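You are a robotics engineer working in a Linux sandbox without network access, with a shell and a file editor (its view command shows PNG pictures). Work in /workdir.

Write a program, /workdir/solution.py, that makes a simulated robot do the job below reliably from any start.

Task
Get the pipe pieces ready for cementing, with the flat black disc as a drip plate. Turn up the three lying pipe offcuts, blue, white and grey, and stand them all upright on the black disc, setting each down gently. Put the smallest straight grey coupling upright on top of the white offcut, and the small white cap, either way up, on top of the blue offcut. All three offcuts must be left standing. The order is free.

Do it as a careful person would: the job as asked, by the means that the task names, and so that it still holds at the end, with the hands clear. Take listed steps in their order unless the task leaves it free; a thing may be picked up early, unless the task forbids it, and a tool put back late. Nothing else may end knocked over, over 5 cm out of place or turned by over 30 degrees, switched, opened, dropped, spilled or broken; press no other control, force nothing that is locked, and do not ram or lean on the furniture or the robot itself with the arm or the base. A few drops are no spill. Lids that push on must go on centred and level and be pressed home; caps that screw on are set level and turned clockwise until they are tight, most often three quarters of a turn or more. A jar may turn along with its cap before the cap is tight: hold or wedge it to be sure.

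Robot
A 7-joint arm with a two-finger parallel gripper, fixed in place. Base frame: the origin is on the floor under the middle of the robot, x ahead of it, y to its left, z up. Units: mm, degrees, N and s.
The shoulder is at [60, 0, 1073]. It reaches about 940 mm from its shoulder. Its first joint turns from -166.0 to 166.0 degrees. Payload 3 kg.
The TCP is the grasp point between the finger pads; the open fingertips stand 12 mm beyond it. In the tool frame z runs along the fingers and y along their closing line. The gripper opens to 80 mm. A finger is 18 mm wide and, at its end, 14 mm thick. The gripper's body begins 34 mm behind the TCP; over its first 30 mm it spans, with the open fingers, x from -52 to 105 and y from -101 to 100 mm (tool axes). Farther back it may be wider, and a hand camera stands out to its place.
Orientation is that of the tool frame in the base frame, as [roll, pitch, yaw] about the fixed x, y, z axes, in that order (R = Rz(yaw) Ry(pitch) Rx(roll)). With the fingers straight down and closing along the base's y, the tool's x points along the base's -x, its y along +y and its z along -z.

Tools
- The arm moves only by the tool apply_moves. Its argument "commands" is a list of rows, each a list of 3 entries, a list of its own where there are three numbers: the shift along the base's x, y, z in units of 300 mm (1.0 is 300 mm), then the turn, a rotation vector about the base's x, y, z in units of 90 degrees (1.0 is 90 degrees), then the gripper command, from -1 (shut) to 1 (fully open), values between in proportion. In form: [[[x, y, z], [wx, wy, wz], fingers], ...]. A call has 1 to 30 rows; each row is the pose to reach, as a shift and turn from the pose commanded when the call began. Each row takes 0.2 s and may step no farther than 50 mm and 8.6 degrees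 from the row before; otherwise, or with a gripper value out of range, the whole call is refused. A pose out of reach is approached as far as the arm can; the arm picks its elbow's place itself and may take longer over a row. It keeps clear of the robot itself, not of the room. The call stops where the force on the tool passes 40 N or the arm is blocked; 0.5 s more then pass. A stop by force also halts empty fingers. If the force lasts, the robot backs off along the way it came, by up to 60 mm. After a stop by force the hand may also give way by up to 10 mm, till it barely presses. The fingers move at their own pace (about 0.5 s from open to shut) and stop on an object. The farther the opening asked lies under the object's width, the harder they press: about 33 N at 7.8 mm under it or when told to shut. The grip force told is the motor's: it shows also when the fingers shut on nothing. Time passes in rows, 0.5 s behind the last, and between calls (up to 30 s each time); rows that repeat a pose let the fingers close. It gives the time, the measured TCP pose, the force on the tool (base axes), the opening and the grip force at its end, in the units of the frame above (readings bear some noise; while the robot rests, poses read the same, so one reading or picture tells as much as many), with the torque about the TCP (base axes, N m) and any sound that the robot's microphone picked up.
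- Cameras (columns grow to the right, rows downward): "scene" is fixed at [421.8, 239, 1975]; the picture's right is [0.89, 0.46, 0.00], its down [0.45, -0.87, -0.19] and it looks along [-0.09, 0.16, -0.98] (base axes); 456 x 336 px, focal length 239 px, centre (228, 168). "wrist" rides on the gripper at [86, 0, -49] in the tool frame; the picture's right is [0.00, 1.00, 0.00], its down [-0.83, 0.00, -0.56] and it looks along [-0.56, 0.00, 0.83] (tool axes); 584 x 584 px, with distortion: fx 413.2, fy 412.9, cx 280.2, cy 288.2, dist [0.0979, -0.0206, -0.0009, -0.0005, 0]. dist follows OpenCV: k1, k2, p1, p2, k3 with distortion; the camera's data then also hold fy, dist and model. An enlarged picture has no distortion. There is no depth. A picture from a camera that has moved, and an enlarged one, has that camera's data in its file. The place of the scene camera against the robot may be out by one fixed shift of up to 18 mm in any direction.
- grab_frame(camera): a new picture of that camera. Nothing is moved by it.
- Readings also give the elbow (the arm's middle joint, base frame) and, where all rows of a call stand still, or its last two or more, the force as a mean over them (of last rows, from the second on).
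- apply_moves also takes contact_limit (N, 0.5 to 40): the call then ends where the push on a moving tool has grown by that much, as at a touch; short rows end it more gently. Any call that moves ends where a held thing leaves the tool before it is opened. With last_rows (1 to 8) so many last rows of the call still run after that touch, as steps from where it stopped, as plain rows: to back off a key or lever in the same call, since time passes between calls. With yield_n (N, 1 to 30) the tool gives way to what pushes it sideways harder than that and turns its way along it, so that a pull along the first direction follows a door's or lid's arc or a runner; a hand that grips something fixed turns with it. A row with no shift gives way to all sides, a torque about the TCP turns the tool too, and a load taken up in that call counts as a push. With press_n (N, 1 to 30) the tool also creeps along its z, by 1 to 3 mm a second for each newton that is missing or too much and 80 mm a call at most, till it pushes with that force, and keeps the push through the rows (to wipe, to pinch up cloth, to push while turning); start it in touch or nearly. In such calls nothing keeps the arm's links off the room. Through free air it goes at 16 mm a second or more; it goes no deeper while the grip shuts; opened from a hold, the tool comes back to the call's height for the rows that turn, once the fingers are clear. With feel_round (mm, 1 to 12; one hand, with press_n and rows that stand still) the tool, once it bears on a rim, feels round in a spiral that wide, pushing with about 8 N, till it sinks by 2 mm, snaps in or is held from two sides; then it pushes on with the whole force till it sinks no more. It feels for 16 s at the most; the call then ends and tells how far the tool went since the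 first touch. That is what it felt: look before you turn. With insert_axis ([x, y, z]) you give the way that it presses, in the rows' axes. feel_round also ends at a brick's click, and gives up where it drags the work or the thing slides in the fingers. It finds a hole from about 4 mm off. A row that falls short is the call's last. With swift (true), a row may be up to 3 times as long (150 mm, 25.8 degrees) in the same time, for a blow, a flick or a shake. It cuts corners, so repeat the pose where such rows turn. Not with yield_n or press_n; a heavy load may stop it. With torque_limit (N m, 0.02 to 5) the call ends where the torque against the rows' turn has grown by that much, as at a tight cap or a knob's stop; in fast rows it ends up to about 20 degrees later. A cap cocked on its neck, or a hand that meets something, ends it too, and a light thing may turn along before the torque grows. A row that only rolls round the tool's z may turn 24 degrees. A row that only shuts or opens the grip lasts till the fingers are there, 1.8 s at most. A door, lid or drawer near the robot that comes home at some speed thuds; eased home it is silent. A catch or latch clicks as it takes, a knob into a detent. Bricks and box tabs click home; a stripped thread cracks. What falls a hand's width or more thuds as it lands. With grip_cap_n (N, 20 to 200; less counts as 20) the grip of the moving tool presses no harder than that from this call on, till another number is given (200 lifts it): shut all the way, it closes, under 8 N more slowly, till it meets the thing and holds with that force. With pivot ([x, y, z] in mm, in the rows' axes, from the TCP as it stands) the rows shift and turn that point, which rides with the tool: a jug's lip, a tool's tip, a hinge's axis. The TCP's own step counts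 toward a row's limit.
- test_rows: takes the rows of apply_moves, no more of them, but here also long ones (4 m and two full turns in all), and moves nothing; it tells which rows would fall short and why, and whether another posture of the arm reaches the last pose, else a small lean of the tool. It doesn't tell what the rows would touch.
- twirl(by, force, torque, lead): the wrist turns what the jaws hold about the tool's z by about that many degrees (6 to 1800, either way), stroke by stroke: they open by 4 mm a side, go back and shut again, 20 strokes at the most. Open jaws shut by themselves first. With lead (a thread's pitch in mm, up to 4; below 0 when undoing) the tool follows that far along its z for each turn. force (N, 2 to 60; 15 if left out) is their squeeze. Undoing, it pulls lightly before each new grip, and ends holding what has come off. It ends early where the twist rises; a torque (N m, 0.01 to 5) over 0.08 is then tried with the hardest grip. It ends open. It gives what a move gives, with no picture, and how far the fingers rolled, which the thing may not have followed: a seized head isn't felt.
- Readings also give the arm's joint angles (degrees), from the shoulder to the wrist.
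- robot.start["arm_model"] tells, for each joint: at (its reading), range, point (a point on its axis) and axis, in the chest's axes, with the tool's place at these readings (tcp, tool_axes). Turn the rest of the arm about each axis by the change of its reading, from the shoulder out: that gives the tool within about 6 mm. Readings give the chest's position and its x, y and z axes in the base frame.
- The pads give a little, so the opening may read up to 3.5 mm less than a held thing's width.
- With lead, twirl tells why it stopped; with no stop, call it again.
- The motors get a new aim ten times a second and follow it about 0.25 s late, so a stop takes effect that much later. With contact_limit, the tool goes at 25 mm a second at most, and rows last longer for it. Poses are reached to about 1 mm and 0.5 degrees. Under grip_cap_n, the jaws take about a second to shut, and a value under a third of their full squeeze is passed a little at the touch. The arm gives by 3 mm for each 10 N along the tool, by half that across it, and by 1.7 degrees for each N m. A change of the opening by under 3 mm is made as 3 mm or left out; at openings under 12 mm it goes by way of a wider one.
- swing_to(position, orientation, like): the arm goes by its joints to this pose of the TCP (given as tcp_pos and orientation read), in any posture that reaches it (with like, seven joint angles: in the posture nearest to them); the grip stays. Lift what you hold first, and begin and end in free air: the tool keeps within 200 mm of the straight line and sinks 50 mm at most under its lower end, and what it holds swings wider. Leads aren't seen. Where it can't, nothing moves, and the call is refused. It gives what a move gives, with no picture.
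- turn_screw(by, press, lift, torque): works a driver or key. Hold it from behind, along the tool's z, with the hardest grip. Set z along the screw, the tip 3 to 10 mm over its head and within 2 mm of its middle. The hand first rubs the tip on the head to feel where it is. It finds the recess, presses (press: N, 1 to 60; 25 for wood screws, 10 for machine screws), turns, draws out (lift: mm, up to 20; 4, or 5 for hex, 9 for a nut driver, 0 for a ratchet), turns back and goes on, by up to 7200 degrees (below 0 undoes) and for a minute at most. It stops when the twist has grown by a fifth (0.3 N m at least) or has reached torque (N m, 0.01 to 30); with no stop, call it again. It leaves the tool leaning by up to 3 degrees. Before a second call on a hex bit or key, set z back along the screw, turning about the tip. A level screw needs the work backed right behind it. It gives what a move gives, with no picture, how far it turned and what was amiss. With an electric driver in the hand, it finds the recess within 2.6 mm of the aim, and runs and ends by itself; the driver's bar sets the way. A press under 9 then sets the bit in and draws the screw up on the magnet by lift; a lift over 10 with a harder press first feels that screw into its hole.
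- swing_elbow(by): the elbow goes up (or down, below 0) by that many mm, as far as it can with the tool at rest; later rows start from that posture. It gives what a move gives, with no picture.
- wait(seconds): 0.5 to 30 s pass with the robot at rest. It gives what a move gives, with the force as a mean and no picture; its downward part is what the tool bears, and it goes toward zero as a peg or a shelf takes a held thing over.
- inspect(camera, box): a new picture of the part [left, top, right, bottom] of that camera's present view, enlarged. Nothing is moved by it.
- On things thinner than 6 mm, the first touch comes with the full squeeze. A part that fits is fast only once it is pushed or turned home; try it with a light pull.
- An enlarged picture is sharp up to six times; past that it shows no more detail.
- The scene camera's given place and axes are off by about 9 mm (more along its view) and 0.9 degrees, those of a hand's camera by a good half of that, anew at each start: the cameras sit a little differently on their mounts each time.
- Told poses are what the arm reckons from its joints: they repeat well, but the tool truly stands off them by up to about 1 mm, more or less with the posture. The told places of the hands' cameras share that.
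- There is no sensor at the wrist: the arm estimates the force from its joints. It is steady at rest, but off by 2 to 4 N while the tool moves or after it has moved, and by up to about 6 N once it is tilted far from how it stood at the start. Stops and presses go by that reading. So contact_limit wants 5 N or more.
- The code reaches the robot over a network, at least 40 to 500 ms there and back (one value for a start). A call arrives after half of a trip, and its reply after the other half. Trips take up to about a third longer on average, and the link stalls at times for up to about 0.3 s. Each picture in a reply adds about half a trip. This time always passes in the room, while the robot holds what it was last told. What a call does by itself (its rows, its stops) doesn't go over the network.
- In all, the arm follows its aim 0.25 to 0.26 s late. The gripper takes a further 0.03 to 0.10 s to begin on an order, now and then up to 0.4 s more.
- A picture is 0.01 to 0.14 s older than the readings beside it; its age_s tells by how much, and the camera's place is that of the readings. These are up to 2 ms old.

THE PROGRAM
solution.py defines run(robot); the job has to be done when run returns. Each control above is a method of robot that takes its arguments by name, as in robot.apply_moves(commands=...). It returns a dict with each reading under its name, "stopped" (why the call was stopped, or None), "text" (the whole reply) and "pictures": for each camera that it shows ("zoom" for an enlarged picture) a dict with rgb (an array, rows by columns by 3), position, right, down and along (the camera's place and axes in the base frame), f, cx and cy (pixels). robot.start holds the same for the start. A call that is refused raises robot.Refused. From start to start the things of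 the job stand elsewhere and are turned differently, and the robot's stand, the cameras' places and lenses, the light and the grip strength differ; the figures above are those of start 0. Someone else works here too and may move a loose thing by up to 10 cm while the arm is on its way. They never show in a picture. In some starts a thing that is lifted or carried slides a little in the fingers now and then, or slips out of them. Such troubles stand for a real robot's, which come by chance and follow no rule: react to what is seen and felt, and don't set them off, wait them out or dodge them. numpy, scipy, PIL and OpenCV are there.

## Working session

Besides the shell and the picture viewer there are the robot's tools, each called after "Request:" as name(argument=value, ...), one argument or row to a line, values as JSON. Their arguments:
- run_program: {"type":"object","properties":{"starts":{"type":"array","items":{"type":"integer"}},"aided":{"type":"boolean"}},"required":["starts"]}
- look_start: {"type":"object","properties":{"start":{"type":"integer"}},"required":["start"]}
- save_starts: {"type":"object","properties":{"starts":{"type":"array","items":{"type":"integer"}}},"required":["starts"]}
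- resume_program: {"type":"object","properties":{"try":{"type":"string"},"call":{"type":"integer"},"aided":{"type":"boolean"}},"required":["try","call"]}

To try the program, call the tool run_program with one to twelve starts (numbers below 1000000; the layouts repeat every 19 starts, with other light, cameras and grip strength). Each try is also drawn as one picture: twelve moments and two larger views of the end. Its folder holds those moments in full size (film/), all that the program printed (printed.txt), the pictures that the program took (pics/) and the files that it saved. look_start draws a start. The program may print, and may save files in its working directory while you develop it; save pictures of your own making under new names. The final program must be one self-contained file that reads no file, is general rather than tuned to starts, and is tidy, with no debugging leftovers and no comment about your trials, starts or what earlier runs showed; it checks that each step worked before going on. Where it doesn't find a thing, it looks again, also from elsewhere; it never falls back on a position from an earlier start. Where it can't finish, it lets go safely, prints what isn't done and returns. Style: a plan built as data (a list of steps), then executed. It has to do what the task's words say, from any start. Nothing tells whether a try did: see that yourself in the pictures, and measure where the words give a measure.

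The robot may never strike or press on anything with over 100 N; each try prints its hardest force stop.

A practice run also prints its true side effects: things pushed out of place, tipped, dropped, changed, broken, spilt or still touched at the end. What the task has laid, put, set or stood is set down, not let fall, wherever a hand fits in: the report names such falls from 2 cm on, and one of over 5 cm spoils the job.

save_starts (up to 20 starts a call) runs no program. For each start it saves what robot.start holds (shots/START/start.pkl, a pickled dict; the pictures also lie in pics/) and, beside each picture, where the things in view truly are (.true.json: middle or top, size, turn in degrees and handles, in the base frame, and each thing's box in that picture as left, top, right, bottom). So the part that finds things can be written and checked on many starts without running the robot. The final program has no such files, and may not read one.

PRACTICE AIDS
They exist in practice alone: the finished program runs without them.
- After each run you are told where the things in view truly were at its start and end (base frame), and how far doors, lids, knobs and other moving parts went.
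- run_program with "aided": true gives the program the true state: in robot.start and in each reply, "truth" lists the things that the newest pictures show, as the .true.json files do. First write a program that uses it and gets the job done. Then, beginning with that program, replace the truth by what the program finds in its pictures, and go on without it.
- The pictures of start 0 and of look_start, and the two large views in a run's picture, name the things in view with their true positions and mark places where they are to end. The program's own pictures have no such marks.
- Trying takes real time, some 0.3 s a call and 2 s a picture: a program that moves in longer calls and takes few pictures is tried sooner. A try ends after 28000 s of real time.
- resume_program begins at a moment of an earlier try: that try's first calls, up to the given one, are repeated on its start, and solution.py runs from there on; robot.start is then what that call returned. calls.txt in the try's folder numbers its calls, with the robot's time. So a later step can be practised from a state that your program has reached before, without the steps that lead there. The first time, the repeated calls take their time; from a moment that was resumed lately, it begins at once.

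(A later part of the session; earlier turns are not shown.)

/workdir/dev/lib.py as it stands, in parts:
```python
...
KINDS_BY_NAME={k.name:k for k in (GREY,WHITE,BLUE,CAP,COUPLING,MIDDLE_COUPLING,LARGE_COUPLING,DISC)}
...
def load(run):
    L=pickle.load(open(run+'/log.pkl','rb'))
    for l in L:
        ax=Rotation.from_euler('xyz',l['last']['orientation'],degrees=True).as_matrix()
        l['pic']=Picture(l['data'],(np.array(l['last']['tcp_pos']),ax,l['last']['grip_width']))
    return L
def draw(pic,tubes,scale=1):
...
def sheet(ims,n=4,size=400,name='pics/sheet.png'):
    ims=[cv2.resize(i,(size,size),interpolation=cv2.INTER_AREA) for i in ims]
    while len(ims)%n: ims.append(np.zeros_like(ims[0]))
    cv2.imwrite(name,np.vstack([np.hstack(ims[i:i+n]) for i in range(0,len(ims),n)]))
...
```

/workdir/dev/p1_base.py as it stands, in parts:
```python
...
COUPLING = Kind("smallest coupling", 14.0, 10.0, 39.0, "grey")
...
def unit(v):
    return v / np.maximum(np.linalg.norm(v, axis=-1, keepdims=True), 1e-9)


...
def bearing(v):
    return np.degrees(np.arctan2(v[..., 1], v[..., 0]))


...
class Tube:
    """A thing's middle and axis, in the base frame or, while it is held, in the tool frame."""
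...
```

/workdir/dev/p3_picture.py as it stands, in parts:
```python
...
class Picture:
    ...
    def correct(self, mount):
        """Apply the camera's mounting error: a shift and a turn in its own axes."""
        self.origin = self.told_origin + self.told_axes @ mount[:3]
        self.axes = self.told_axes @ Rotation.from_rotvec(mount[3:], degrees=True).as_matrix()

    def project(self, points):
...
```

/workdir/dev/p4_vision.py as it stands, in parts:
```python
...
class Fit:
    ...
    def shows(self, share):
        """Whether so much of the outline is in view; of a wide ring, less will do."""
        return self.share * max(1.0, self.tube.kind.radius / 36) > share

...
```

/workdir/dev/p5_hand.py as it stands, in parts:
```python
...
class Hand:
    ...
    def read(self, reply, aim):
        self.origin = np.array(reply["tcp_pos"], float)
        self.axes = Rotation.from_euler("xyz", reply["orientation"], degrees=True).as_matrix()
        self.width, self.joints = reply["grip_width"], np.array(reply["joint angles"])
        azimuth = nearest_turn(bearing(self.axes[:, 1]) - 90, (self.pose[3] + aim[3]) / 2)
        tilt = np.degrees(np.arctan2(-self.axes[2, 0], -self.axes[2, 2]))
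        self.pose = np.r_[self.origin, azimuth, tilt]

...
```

```bash
cd /workdir; for s in 3 2 12 0 4 5; do echo == $s; grep -h "TRUTH\|TROUBLE\|MOVE\|SIGHT.* no \|TEST\|stopped" runs/012_start$s/moves.txt | grep -v "strict no\|^     " | cut -c1-170; done
```

```text
== 3
  MOVE Grip(lean=42, depth=20.0, opening=46.0) [580. 184. 877.  45. -48.] True
  TRUTH moved grey offcut [566.0, 170.0, 875.0] -> [531.0, 105.0, 875.0] 90
  SIGHT grey offcut loose no s=0.11 e=0.09 sh=1.00 col=None shift=[-8.  -3.2  0. ] err [26.7 61.8  0.2] tilt 90/90
  TROUBLE the grey offcut is not under the hand
  MOVE Grip(lean=42, depth=20.0, opening=46.0) [545. 120. 877.  46. -48.] True
  MOVE Grip(lean=42, depth=20.0, opening=46.0) [460. 304. 877.  45. -48.] True
  MOVE Grip(lean=42, depth=20.0, opening=46.0) [700.  64. 877.  45. -48.] True
  MOVE Grip(lean=-38, depth=1.1142857142857143, opening=36.0) [163. 659. 902.  -1. -38.] True
  TROUBLE the fingers did not close on the smallest coupling
  MOVE Grip(lean=25, depth=11.142857142857142, opening=42.0) [163. 657. 892. 171.  25.] False
  TROUBLE the fingers did not close on the smallest coupling
  MOVE Grip(lean=16, depth=11.142857142857142, opening=42.0) [163. 655. 892. 171.  16.] False
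  MOVE Grip(lean=-38, depth=11.142857142857142, opening=42.0) [533. 368. 888.  -7. -38.] True
  MOVE Grip(lean=-38, depth=np.float64(-1.497082321211586), opening=48.0) [480. 207. 877.  41. -38.] True
== 2
  MOVE Grip(lean=42, depth=20.0, opening=46.0) [ 540. -280.  877.   -0.  -48.] True
  TROUBLE the grey offcut is no longer in the fingers
  MOVE Grip(lean=46, depth=20.0, opening=46.0) [ 710. -225.  877.  167.  -44.] True
  MOVE Grip(lean=42, depth=20.0, opening=46.0) [ 540. -110.  877.   -0.  -48.] True
  MOVE Grip(lean=42, depth=20.0, opening=46.0) [ 540. -449.  877.    0.  -48.] True
  TROUBLE the blue offcut is no longer in the fingers
  MOVE Grip(lean=42, depth=20.0, opening=46.0) [ 537. -415.  877.    7.  -48.] True
  MOVE Grip(lean=8, depth=11.142857142857142, opening=42.0) [581. 351. 892.  71.   8.] False
  MOVE Grip(lean=-38, depth=11.142857142857142, opening=42.0) [ 637. -127.  888.  -57.  -38.] True
  TROUBLE the fingers did not close on the smallest coupling
  MOVE Grip(lean=-38, depth=11.142857142857142, opening=42.0) [ 636. -128.  888.  -73.  -38.] True
  TROUBLE the fingers did not close on the smallest coupling
  MOVE Grip(lean=-38, depth=11.142857142857142, opening=42.0) [ 635. -129.  888.  -88.  -38.] True
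  TROUBLE the smallest coupling is no longer in the fingers
  MOVE Grip(lean=-38, depth=np.float64(-1.497082321211586), opening=48.0) [ 436. -165.  877.   -9.  -38.] True
  TROUBLE the white cap is no longer in the fingers
  MOVE Grip(lean=-38, depth=np.float64(-1.497082321211586), opening=48.0) [ 561. -177.  877.  -19.  -38.] True
  TROUBLE the white cap is no longer in the fingers
  TROUBLE found no way to take the white cap
  MOVE Grip(lean=-38, depth=11.142857142857142, opening=42.0) [ 673. -148.  888.  -89.  -38.] True
  TROUBLE found no way to take the white cap
  TROUBLE found no way to take the white cap
  TROUBLE found no way to take the white cap
  TROUBLE found no way to take the white cap
  TROUBLE found no way to take the white cap
== 12
  MOVE Grip(lean=46, depth=20.0, opening=46.0) [ 540. -280.  877.   -0.  -44.] True
  TROUBLE the arm fell short of a pose
  MOVE Grip(lean=42, depth=20.0, opening=46.0) [ 540. -110.  877.   -1.  -48.] True
  TROUBLE the white offcut is no longer in the fingers
  MOVE Grip(lean=38, depth=20.0, opening=46.0) [ 602. -141.  877.   -0.  -52.] True
  TROUBLE the white offcut is no longer in the fingers
  TRUTH moved white offcut [595.0, -190.0, 882.0] -> [597.0, -195.0, 875.0] 90
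  MOVE Grip(lean=58, depth=20.0, opening=46.0) [ 623. -210.  877.  -30.  -32.] True
  MOVE Grip(lean=42, depth=20.0, opening=46.0) [ 540. -450.  877.   -0.  -48.] True
  MOVE Grip(lean=8, depth=7.799999999999999, opening=37.0) [581. 350. 895. 109.   8.] True
  SIGHT smallest coupling loose no s=0.24 e=0.20 sh=0.87 col=None shift=[ 0.9 -1.9  0. ] err [ 0.7 -2.7 -0.5] tilt 0/0
  TROUBLE the smallest coupling is not between the fingers
  MOVE Grip(lean=8, depth=7.799999999999999, opening=37.0) [581. 351. 895.  71.   8.] True
  SIGHT smallest coupling loose no s=0.42 e=0.26 sh=0.88 col=None shift=[-0.5 -1.3  0. ] err [-0.7 -1.8 -0.5] tilt 0/0
  TROUBLE the smallest coupling is not between the fingers
  MOVE Grip(lean=8, depth=7.799999999999999, opening=37.0) [581. 351. 895. 109.   8.] True
  SIGHT smallest coupling loose no s=0.24 e=0.21 sh=0.87 col=None shift=[ 0.5 -1.8  0. ] err [ 0.2 -2.3 -0.5] tilt 0/0
  TROUBLE the smallest coupling is not between the fingers
  MOVE Grip(lean=-38, depth=np.float64(-1.497082321211586), opening=48.0) [ 425.   19.  877. -102.  -38.] True
  MOVE Grip(lean=8, depth=7.799999999999999, opening=37.0) [581. 351. 895.  71.   8.] True
== 0
  MOVE Grip(lean=42, depth=20.0, opening=46.0) [615. 220. 877.  45. -48.] True
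  MOVE Grip(lean=42, depth=20.0, opening=46.0) [494. 340. 877.  45. -48.] True
  TROUBLE the white offcut is no longer in the fingers
  MOVE Grip(lean=42, depth=20.0, opening=46.0) [537. 419. 877. 249. -48.] True
  MOVE Grip(lean=52, depth=20.0, opening=46.0) [735. 100. 877.  45. -38.] True
  SIGHT blue offcut loose no s=0.90 e=0.00 sh=0.49 col=None shift=[-0.4 -0.2  0. ] err [-0.6  0.6  0.2] tilt 90/90
  TROUBLE the blue offcut is not between the fingers
  MOVE Grip(lean=52, depth=20.0, opening=46.0) [735. 100. 877.  45. -38.] True
  SIGHT blue offcut loose no s=0.90 e=0.00 sh=0.53 col=None shift=[-2.5 -2.6  0. ] err [-3.  -1.9  0.2] tilt 90/90
  TROUBLE the blue offcut is not between the fingers
  MOVE Grip(lean=58, depth=2.0, opening=40.0) [748. 113. 877.  45. -32.] True
  MOVE Grip(lean=8, depth=11.142857142857142, opening=42.0) [198. 694. 892. 116.   8.] True
  MOVE Grip(lean=-38, depth=np.float64(-1.497082321211586), opening=48.0) [650.  92. 877.  24. -38.] True
== 4
  MOVE Grip(lean=42, depth=20.0, opening=46.0) [544. 219. 877.  45. -48.] True
  MOVE Grip(lean=42, depth=20.0, opening=46.0) [424. 340. 877.  45. -48.] True
  MOVE Grip(lean=42, depth=20.0, opening=46.0) [664.  99. 877.  45. -48.] True
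  MOVE Grip(lean=8, depth=11.142857142857142, opening=42.0) [127. 694. 892. 115.   8.] False
  TRUTH moved smallest coupling [127.0, 694.0, 884.0] -> [165.0, 708.0, 884.0] 0
  TROUBLE the fingers met something over the smallest coupling
  MOVE Grip(lean=8, depth=11.142857142857142, opening=42.0) [164. 709. 892. 134.   8.] False
  TROUBLE the fingers met something over the smallest coupling
  MOVE Grip(lean=8, depth=11.142857142857142, opening=42.0) [165. 709. 892. 119.   8.] False
  SIGHT smallest coupling loose no s=0.31 e=0.20 sh=0.71 col=None shift=[-2.9  1.3  0. ] err [-4.2  1.2 -0.5] tilt 0/0
  TROUBLE the smallest coupling is not between the fingers
  MOVE Grip(lean=-38, depth=np.float64(-1.497082321211586), opening=48.0) [597. 113. 877.  27. -38.] True
  MOVE Grip(lean=8, depth=11.142857142857142, opening=42.0) [164. 709. 892. 149.   8.] False
  TROUBLE the fingers met something over the smallest coupling
  MOVE Grip(lean=8, depth=11.142857142857142, opening=42.0) [164. 709. 892. 134.   8.] False
  MOVE Grip(lean=-38, depth=11.142857142857142, opening=42.0) [473. 360. 888.  19. -38.] True
== 5
  MOVE Grip(lean=42, depth=20.0, opening=46.0) [580. 184. 877.  45. -48.] True
  MOVE Grip(lean=42, depth=20.0, opening=46.0) [459. 305. 877.  45. -48.] True
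  MOVE Grip(lean=42, depth=20.0, opening=46.0) [699.  64. 877.  45. -48.] True
  SIGHT blue offcut loose no s=0.87 e=0.00 sh=0.58 col=None shift=[1.6 0.7 0. ] err [1.2 0.2 0.2] tilt 90/90
  TROUBLE the blue offcut is not between the fingers
  MOVE Grip(lean=42, depth=20.0, opening=46.0) [699.  64. 877.  45. -48.] True
  SIGHT blue offcut loose no s=0.87 e=0.00 sh=0.57 col=None shift=[ 0.7 -0.1  0. ] err [ 0.4 -0.4  0.2] tilt 90/90
  TROUBLE the blue offcut is not between the fingers
  MOVE Grip(lean=58, depth=20.0, opening=46.0) [699.  64. 877.  45. -32.] True
  SIGHT blue offcut loose no s=0.85 e=0.00 sh=0.49 col=None shift=[-1.7 -1.8  0. ] err [-1.4 -2.   0.2] tilt 90/90
  TROUBLE the blue offcut is not between the fingers
  MOVE Grip(lean=8, depth=7.799999999999999, opening=37.0) [162. 659. 895. 156.   8.] True
  TRUTH moved smallest coupling [163.0, 659.0, 884.0] -> [181.0, 581.0, 884.0] 0
  SIGHT smallest coupling loose no s=0.26 e=0.16 sh=0.99 col=None shift=[-3.  -1.1  0. ] err [-21.9  77.   -0.5] tilt 0/0
  TROUBLE the smallest coupling is not between the fingers
  MOVE Grip(lean=8, depth=11.142857142857142, opening=42.0) [181. 581. 892. 206.   8.] True
  SIGHT smallest coupling loose no s=0.23 e=0.17 sh=0.86 col=None shift=[2.8 2.5 0. ] err [ 3.1  2.8 -0.5] tilt 0/0
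  TROUBLE the smallest coupling is not between the fingers
  MOVE Grip(lean=8, depth=11.142857142857142, opening=42.0) [182. 581. 892. 206.   8.] True
  SIGHT smallest coupling loose no s=0.27 e=0.22 sh=0.73 col=None shift=[-3.   2.4  0. ] err [-3.   2.6 -0.5] tilt 0/0
  TROUBLE the smallest coupling is not between the fingers
  MOVE Grip(lean=58, depth=20.0, opening=46.0) [700.  64. 877.  45. -32.] True
  SIGHT blue offcut loose no s=0.86 e=0.00 sh=0.49 col=None shift=[-0.6 -1.4  0. ] err [-0.4 -1.5  0.2] tilt 90/90
  TROUBLE the blue offcut is not between the fingers
  MOVE Grip(lean=42, depth=2.0, opening=40.0) [712.  77. 877.  45. -48.] True
  MOVE Grip(lean=-38, depth=np.float64(-1.497082321211586), opening=48.0) [607. 101. 877.  25. -38.] True
  MOVE Grip(lean=8, depth=11.142857142857142, opening=42.0) [181. 581. 892. 221.   8.] True
  SIGHT smallest coupling loose no s=0.23 e=0.21 sh=0.76 col=None shift=[ 2.6 -1.7  0. ] err [ 2.8 -1.6 -0.5] tilt 0/0
  TROUBLE the smallest coupling is not between the fingers
  MOVE Grip(lean=8, depth=7.799999999999999, opening=37.0) [182. 581. 895. 243.   8.] True
  SIGHT smallest coupling loose no s=0.29 e=0.18 sh=1.00 col=None shift=[0.9 1.6 0. ] err [ 1.3  1.9 -0.5] tilt 0/0
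  TROUBLE the smallest coupling is not between the fingers
  MOVE Grip(lean=8, depth=7.799999999999999, opening=37.0) [182. 581. 895. 228.   8.] True
  SIGHT smallest coupling loose no s=0.22 e=0.19 sh=0.92 col=None shift=[-2.7  3.   0. ] err [-2.4  3.2 -0.5] tilt 0/0
  TROUBLE the smallest coupling is not between the fingers
  MOVE Grip(lean=8, depth=7.799999999999999, opening=37.0) [182. 581. 895. 243.   8.] True
  SIGHT smallest coupling loose no s=0.30 e=0.25 sh=1.00 col=None shift=[1.1 1.7 0. ] err [ 1.3  1.9 -0.5] tilt 0/0
  TROUBLE the smallest coupling is not between the fingers
  MOVE Grip(lean=16, depth=1.1142857142857143, opening=36.0) [182. 581. 902. 258.  16.] False
  SIGHT smallest coupling loose no s=0.41 e=0.27 sh=1.00 col=None shift=[1.2 1.7 0. ] err [ 1.2  1.7 -0.5] tilt 0/0
  TROUBLE the smallest coupling is not between the fingers
```

```bash
cd /workdir; for s in 3 2; do grep -B4 "did not close" runs/012_start$s/moves.txt | cut -c1-150; done; grep -B4 "met something" runs/012_start4/moves.txt | cut -c1-250;  grep -B5 "fell short" runs/012_start12/moves.txt | cut -c1-250; grep -B1 "coupling loose no" runs/012_start{12,5,4}/moves.txt | grep PIC
```

```text
  PIC 36 pick smallest coupling
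  SIGHT smallest coupling loose YES s=0.62 e=0.54 sh=0.92 col=True shift=[-0.1 -0.2  0. ] err [-0.9 -0.7 -0.5] tilt 0/0
     279.8 2 [161.8, 658.6, 902.4] [179.9, -38.0, 178.6] [-1.3, 1.6, 0.5] 30.8 [52, 41, 26, 91, 22, 63, 63]  
     281.1 2 [161.8, 658.6, 902.4] [179.9, -38.0, 178.6] [-1.3, 1.7, 0.5] 35.7 [52, 41, 26, 91, 22, 63, 63]  
  TROUBLE the fingers did not close on the smallest coupling
--
  PIC 39 pick smallest coupling
  SIGHT smallest coupling loose YES s=0.54 e=0.61 sh=0.76 col=True shift=[1.  0.2 0. ] err [ 0.7  0.2 -0.5] tilt 0/0
     311.3 2 [162.8, 656.8, 892.0] [-180.0, 24.9, -8.8] [0.4, 0.2, -0.9] 30.1 [52, 37, 27, 99, 11, 50, -104]  
     312.7 2 [162.7, 656.8, 892.0] [-180.0, 24.9, -8.8] [0.6, 0.3, -0.9] 42.1 [52, 37, 27, 99, 11, 50, -104]  
  TROUBLE the fingers did not close on the smallest coupling
  PIC 50 pick smallest coupling
  SIGHT smallest coupling loose YES s=0.50 e=0.40 sh=0.69 col=True shift=[-0.3  0.   0. ] err [ 0.4  0.2 -0.5] tilt 0/0
     461.5 2 [636.6, -128.0, 888.2] [179.6, -38.0, 123.1] [0.8, -0.4, 3.6] 31.2 [0, 41, -25, 89, 36, 90, 20]  
     462.8 2 [636.5, -128.0, 888.1] [179.6, -38.0, 123.1] [1.0, -0.2, 2.5] 42.2 [0, 41, -25, 89, 36, 90, 20]  
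  TROUBLE the fingers did not close on the smallest coupling
--
  PIC 53 pick smallest coupling
  SIGHT smallest coupling loose YES s=0.54 e=0.45 sh=0.71 col=True shift=[0.2 0.1 0. ] err [-0.3 -0.4 -0.5] tilt 0/0
     487.8 2 [635.7, -128.7, 887.9] [-179.8, -37.8, 107.1] [0.6, -1.9, 2.7] 30.1 [1, 37, -27, 96, 43, 83, 30]  
     489.3 2 [635.6, -128.7, 887.8] [-179.8, -37.8, 107.1] [0.6, -1.8, 2.7] 41.9 [1, 37, -27, 96, 43, 83, 29]  
  TROUBLE the fingers did not close on the smallest coupling
  SIGHT smallest coupling loose YES s=0.68 e=0.59 sh=1.00 col=True shift=[-0.1  0.7  0. ] err [-0.6  0.2 -0.5] tilt 0/0
  TRUTH moved smallest coupling [127.0, 694.0, 884.0] -> [165.0, 708.0, 884.0] 0
     264.3 4 [126.3, 694.2, 937.0] [179.9, 7.8, -65.5] [-0.3, -0.1, -0.1] 42.0 [64, 33, 23, 97, -11, 46, -24]  
     266.6 10 [127.4, 694.9, 916.3] [-179.6, 8.1, -65.5] [0.6, -1.5, 2.0] 42.0 [64, 35, 22, 98, -12, 43, -24] stopped in row 8: the force on the tool changed by as much as was asked; the commanded pose now lies on the row's line, as far along as the 
  TROUBLE the fingers met something over the smallest coupling
--
  SIGHT smallest coupling loose YES s=0.69 e=0.66 sh=1.00 col=True shift=[0.5 0.4 0. ] err [-1.1  0.  -0.5] tilt 0/0
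     293.5 4 [164.2, 708.9, 938.1] [-179.8, 8.2, -45.9] [-0.2, -1.4, -0.4] 42.0 [67, 36, 16, 90, -4, 50, -52]  
     294.9 3 [164.6, 709.2, 937.1] [179.7, 7.9, -46.0] [-1.2, -1.6, -1.3] 42.0 [67, 36, 16, 89, -4, 51, -52]  
     297.8 10 [165.4, 710.5, 900.4] [-179.6, 7.8, -45.9] [-0.6, -2.1, 0.6] 42.0 [68, 39, 16, 90, -5, 47, -52] stopped in row 10: the force on the tool changed by as much as was asked; the commanded pose now lies on the row's line, as far along as the
  TROUBLE the fingers met something over the smallest coupling
--
  PIC 48 pick smallest coupling
  SIGHT smallest coupling loose YES s=0.70 e=0.67 sh=1.00 col=True shift=[0.3 0.2 0. ] err [-1.7 -0.1 -0.5] tilt 0/0
     401.4 4 [164.2, 709.7, 937.0] [179.8, 8.2, -31.2] [0.1, -1.2, 0.6] 42.0 [59, 39, 26, 87, -10, 54, -63]  
     404.3 10 [165.0, 710.1, 902.2] [-179.7, 8.0, -30.8] [0.3, -0.9, 1.8] 42.0 [60, 42, 25, 88, -12, 51, -63] stopped in row 10: the force on the tool changed by as much as was asked; the commanded pose now lies on the row's line, as far along as the
  TROUBLE the fingers met something over the smallest coupling
     96.1 5 [539.9, -280.2, 962.0] [179.9, -43.8, -180.0] [-0.5, -2.2, 0.0] 31.2 [-4, 36, -26, 87, -6, 98, -29]  
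     99.9 16 [621.4, -320.8, 983.1] [179.8, 0.7, -140.7] [-0.8, -0.8, 0.5] 31.2 [-15, 23, -16, 102, 8, 56, -74]  
     104.5 16 [702.0, -361.0, 1001.6] [-179.5, 45.9, -100.5] [-1.2, -0.6, -0.6] 31.1 [-48, 70, 30, 26, 14, 105, -110]  
     105.3 swing_elbow [701.9, -360.6, 1001.7] [-179.7, 45.8, -100.5] [-1.2, -1.5, -1.2] 31.1 [-48, 70, 30, 26, 14, 105, -110]  [('out of reach, approached as far as the arm can', 'row 1')]
     106.1 5 [701.9, -360.6, 1001.8] [-179.7, 45.8, -100.5] [-1.3, -1.4, -1.2] 31.1 [-48, 70, 30, 26, 14, 105, -110]  [('out of reach, approached as far as the arm can', 'row 1 (row 1: the arm is stretched; short by 7.0 mm and 0.0 degrees)')]
  TROUBLE the arm fell short of a pose
runs/012_start12/moves.txt-  PIC 45 pick smallest coupling
runs/012_start12/moves.txt-  PIC 48 pick smallest coupling
runs/012_start12/moves.txt-  PIC 51 pick smallest coupling
runs/012_start5/moves.txt-  PIC 36 pick smallest coupling
runs/012_start5/moves.txt-  PIC 40 pick smallest coupling
runs/012_start5/moves.txt-  PIC 43 pick smallest coupling
runs/012_start5/moves.txt-  PIC 63 pick smallest coupling
runs/012_start5/moves.txt-  PIC 66 pick smallest coupling
runs/012_start5/moves.txt-  PIC 69 pick smallest coupling
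runs/012_start5/moves.txt-  PIC 72 pick smallest coupling
runs/012_start5/moves.txt-  PIC 75 pick smallest coupling
runs/012_start4/moves.txt-  PIC 39 pick smallest coupling
```

```bash
cd /workdir; cat > dev/see.py <<'E'
# see.py RUN:idx[,idx] ... [-z]  : pictures with the fitted outlines (zoomed on the last fit with -z)
exec(open('/workdir/dev/lib.py').read())
zoom='-z' in sys.argv; plain='-p' in sys.argv; ims=[]
for a in sys.argv[1:]:
    if a[0]=='-': continue
    run,idx=a.split(':'); L=load('runs/'+run)
    for i in map(int,idx.split(',')):
        l=L[i]; p=l['pic']; p.correct(l['mount']); T=[Tube(KINDS_BY_NAME[n],c,x) for n,c,x in l['sights']]
        im=draw(p,[] if plain else T,2 if zoom else 1)
        if zoom and T:
            u,v=np.clip(p.project(T[0].centre)*2,0,1168).astype(int); im=np.pad(im,((250,250),(250,250),(0,0)))[v:v+500,u:u+500].copy()
        im=cv2.resize(im,(400,400),interpolation=cv2.INTER_AREA); cv2.putText(im,f"{run[-7:]} {i} {l['tag'][-24:]}",(5,18),0,0.55,(0,255,255),1); ims.append(im)
sheet(ims,4,400)
E
python dev/see.py 012_start12:44,45,48 012_start5:39,40,63 012_start4:35,36,38,39,48 012_start3:36
```

```text
(no output)
```

View /workdir/pics/sheet.png

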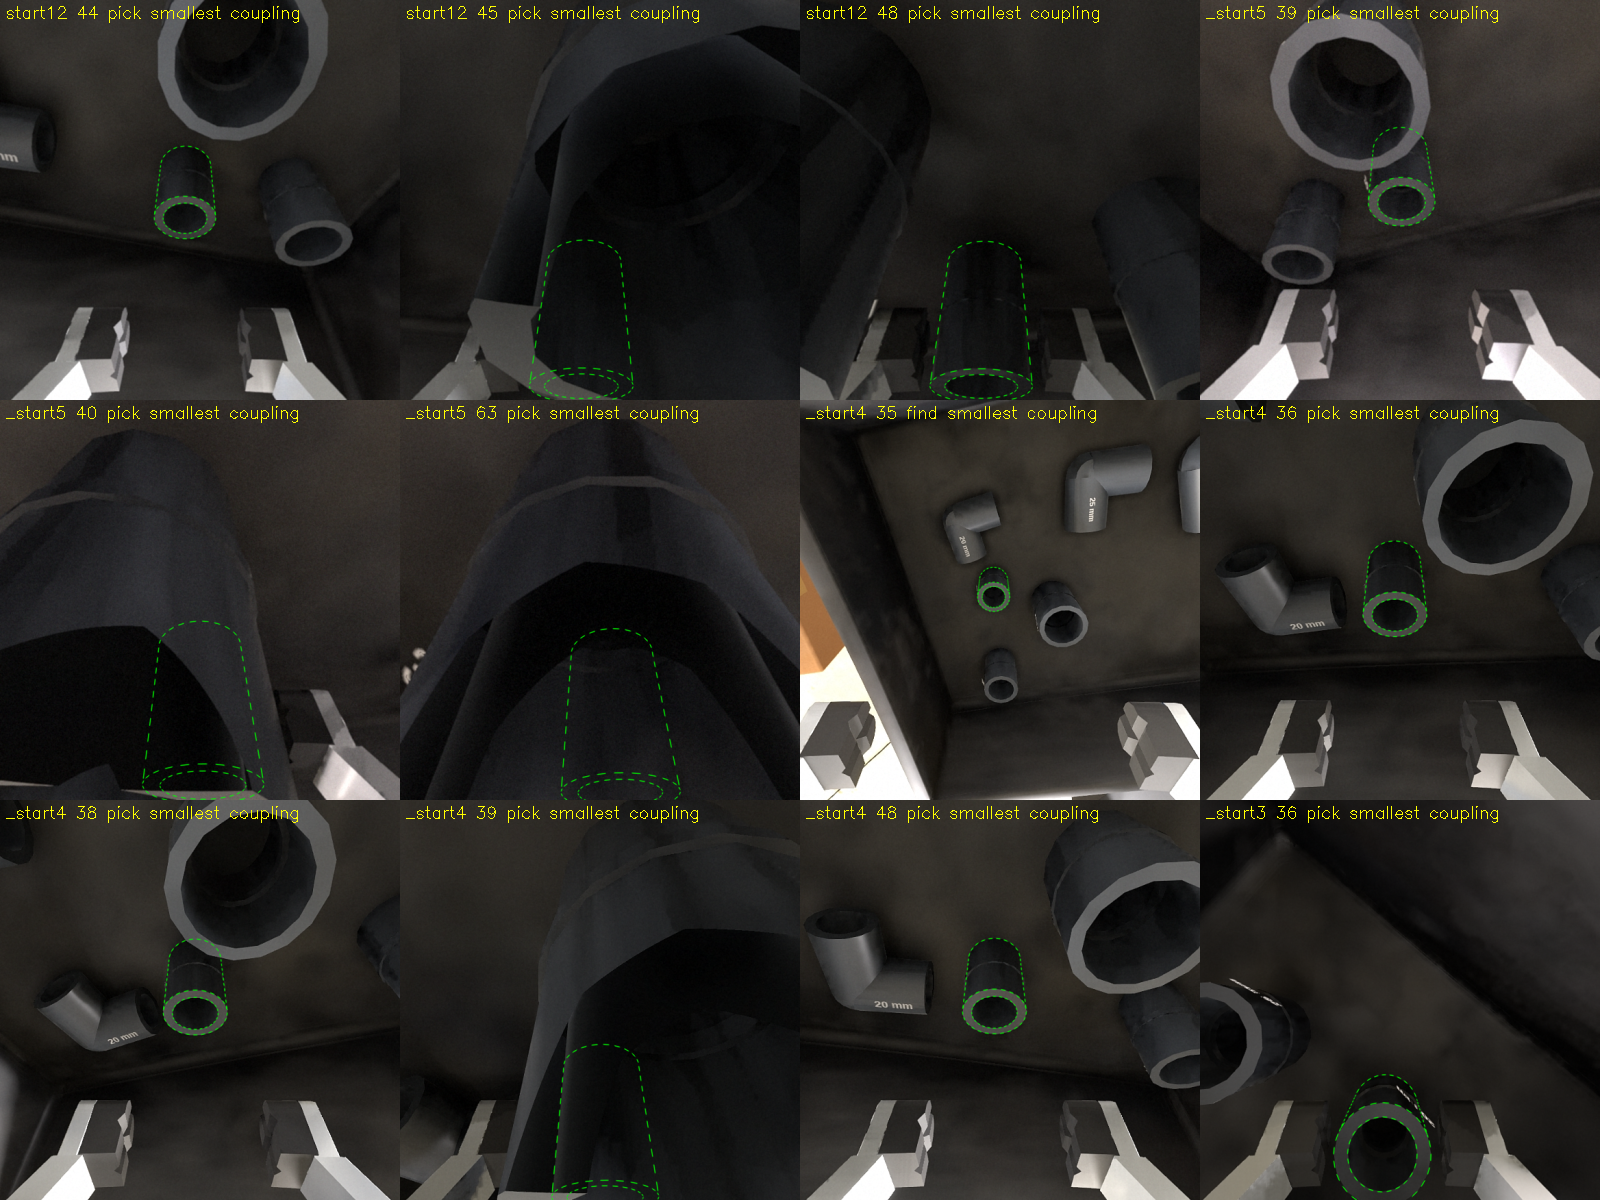

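```bash
cd /workdir; python - <<'E'
import json,glob
seen=set()
for f in glob.glob('shots/*/pics/*.true.json'):
    for t in json.load(open(f))['things']:
        if t['name']=='pipe elbow' and tuple(t['size']) not in seen and abs(t['yaw'])>160: seen.add(tuple(t['size'])); print(t)
E
cat > dev/t_label.py <<'E'
exec(open('/workdir/dev/lib.py').read())
ims=[]
for run in sys.argv[1:]:
    for i,l in enumerate(load(run)):
        p=l['pic']; p.correct(l['mount']); t=l['truth'].get(COUPLING.name)
        if not t: continue
        c=np.array(t['centre']); d=np.linalg.norm(c-p.origin)
        if d>210 or not p.shows(p.project(c[None]))[0]: continue
        if abs(unit(p.origin-c)[2])>0.8 and t['tilt'] not in range(80,100): continue
        rel=(bearing(p.origin-c)-t['yaw']+180)%360-180
        u,v=p.project(c).astype(int); h=int(32*p.data['f']/d)
        im=np.pad(p.data['rgb'][...,::-1],((h,h),(h,h),(0,0)))[v:v+2*h,u:u+2*h]
        im=cv2.resize(im,(250,250),interpolation=cv2.INTER_CUBIC); im=(255*(im/255.)**0.6).astype(np.uint8)
        cv2.putText(im,f"{run[-2:]}:{i} rel{rel:.0f} t{t['tilt']}",(3,14),0,0.5,(0,255,255),1); ims.append((rel,im))
ims.sort(key=lambda a:a[0]); print(len(ims)); k=max(1,len(ims)//24+1)
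sheet([i for _,i in ims[::k]],6,250)
E
python dev/t_label.py runs/012_start{2,3,0,4} runs/011_start1
```

```text
{'name': 'pipe elbow', 'centre': [688.0, 238.0, 880.0], 'size': [56.0, 56.0, 31.0], 'yaw': 177.0, 'tilt': 0, 'foot_top_z': [864.0, 895.0], 'box': [247, 319, 294, 364]}
{'name': 'pipe elbow', 'centre': [674.0, 343.0, 877.0], 'size': [48.0, 48.0, 27.0], 'yaw': -171.0, 'tilt': 0, 'foot_top_z': [864.0, 891.0], 'box': [336, 310, 376, 353]}
{'name': 'pipe elbow', 'centre': [686.0, 145.0, 883.0], 'size': [68.0, 68.0, 38.0], 'yaw': -167.0, 'tilt': 0, 'foot_top_z': [864.0, 902.0], 'box': [166, 312, 226, 373]}
42
```

View /workdir/pics/sheet.png

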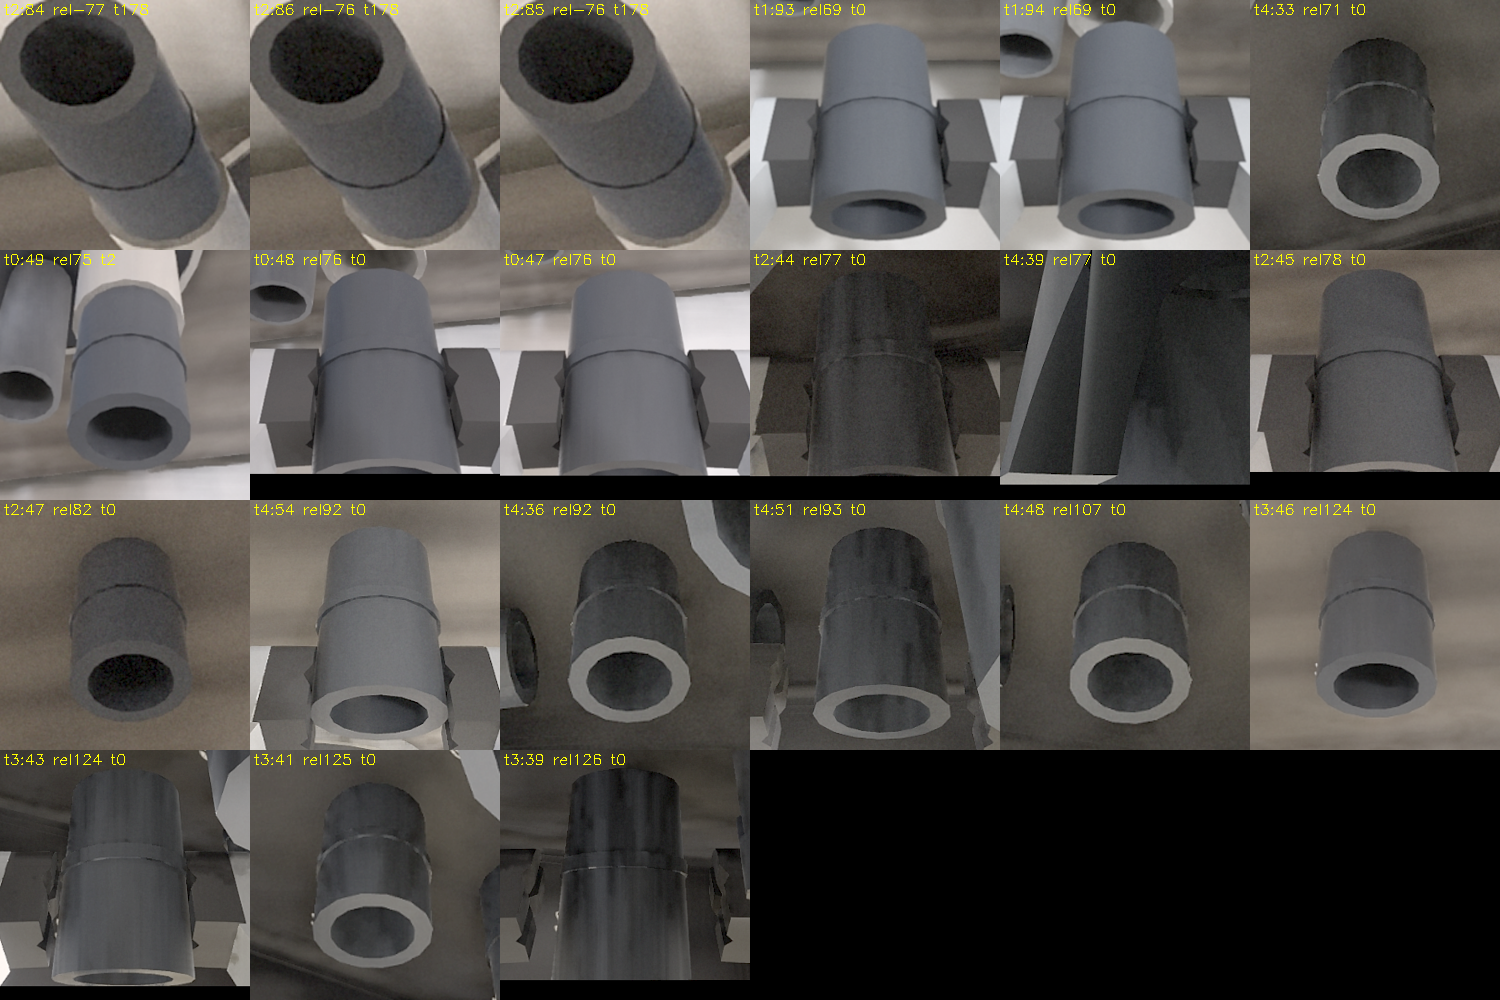

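```bash
cd /workdir; sed -e 's/if d>210 or/if d>330 or/' -e 's/>0.8 and t/>0.97 and t/' -e 's/^        u,v=p.project/        if t["tilt"]<10 and not -150<rel<-30: continue\n        u,v=p.project/' dev/t_label.py > /tmp/t2.py; python /tmp/t2.py runs/012_start{2,3,0,4,5,12} runs/011_start?
```

```text
27
```

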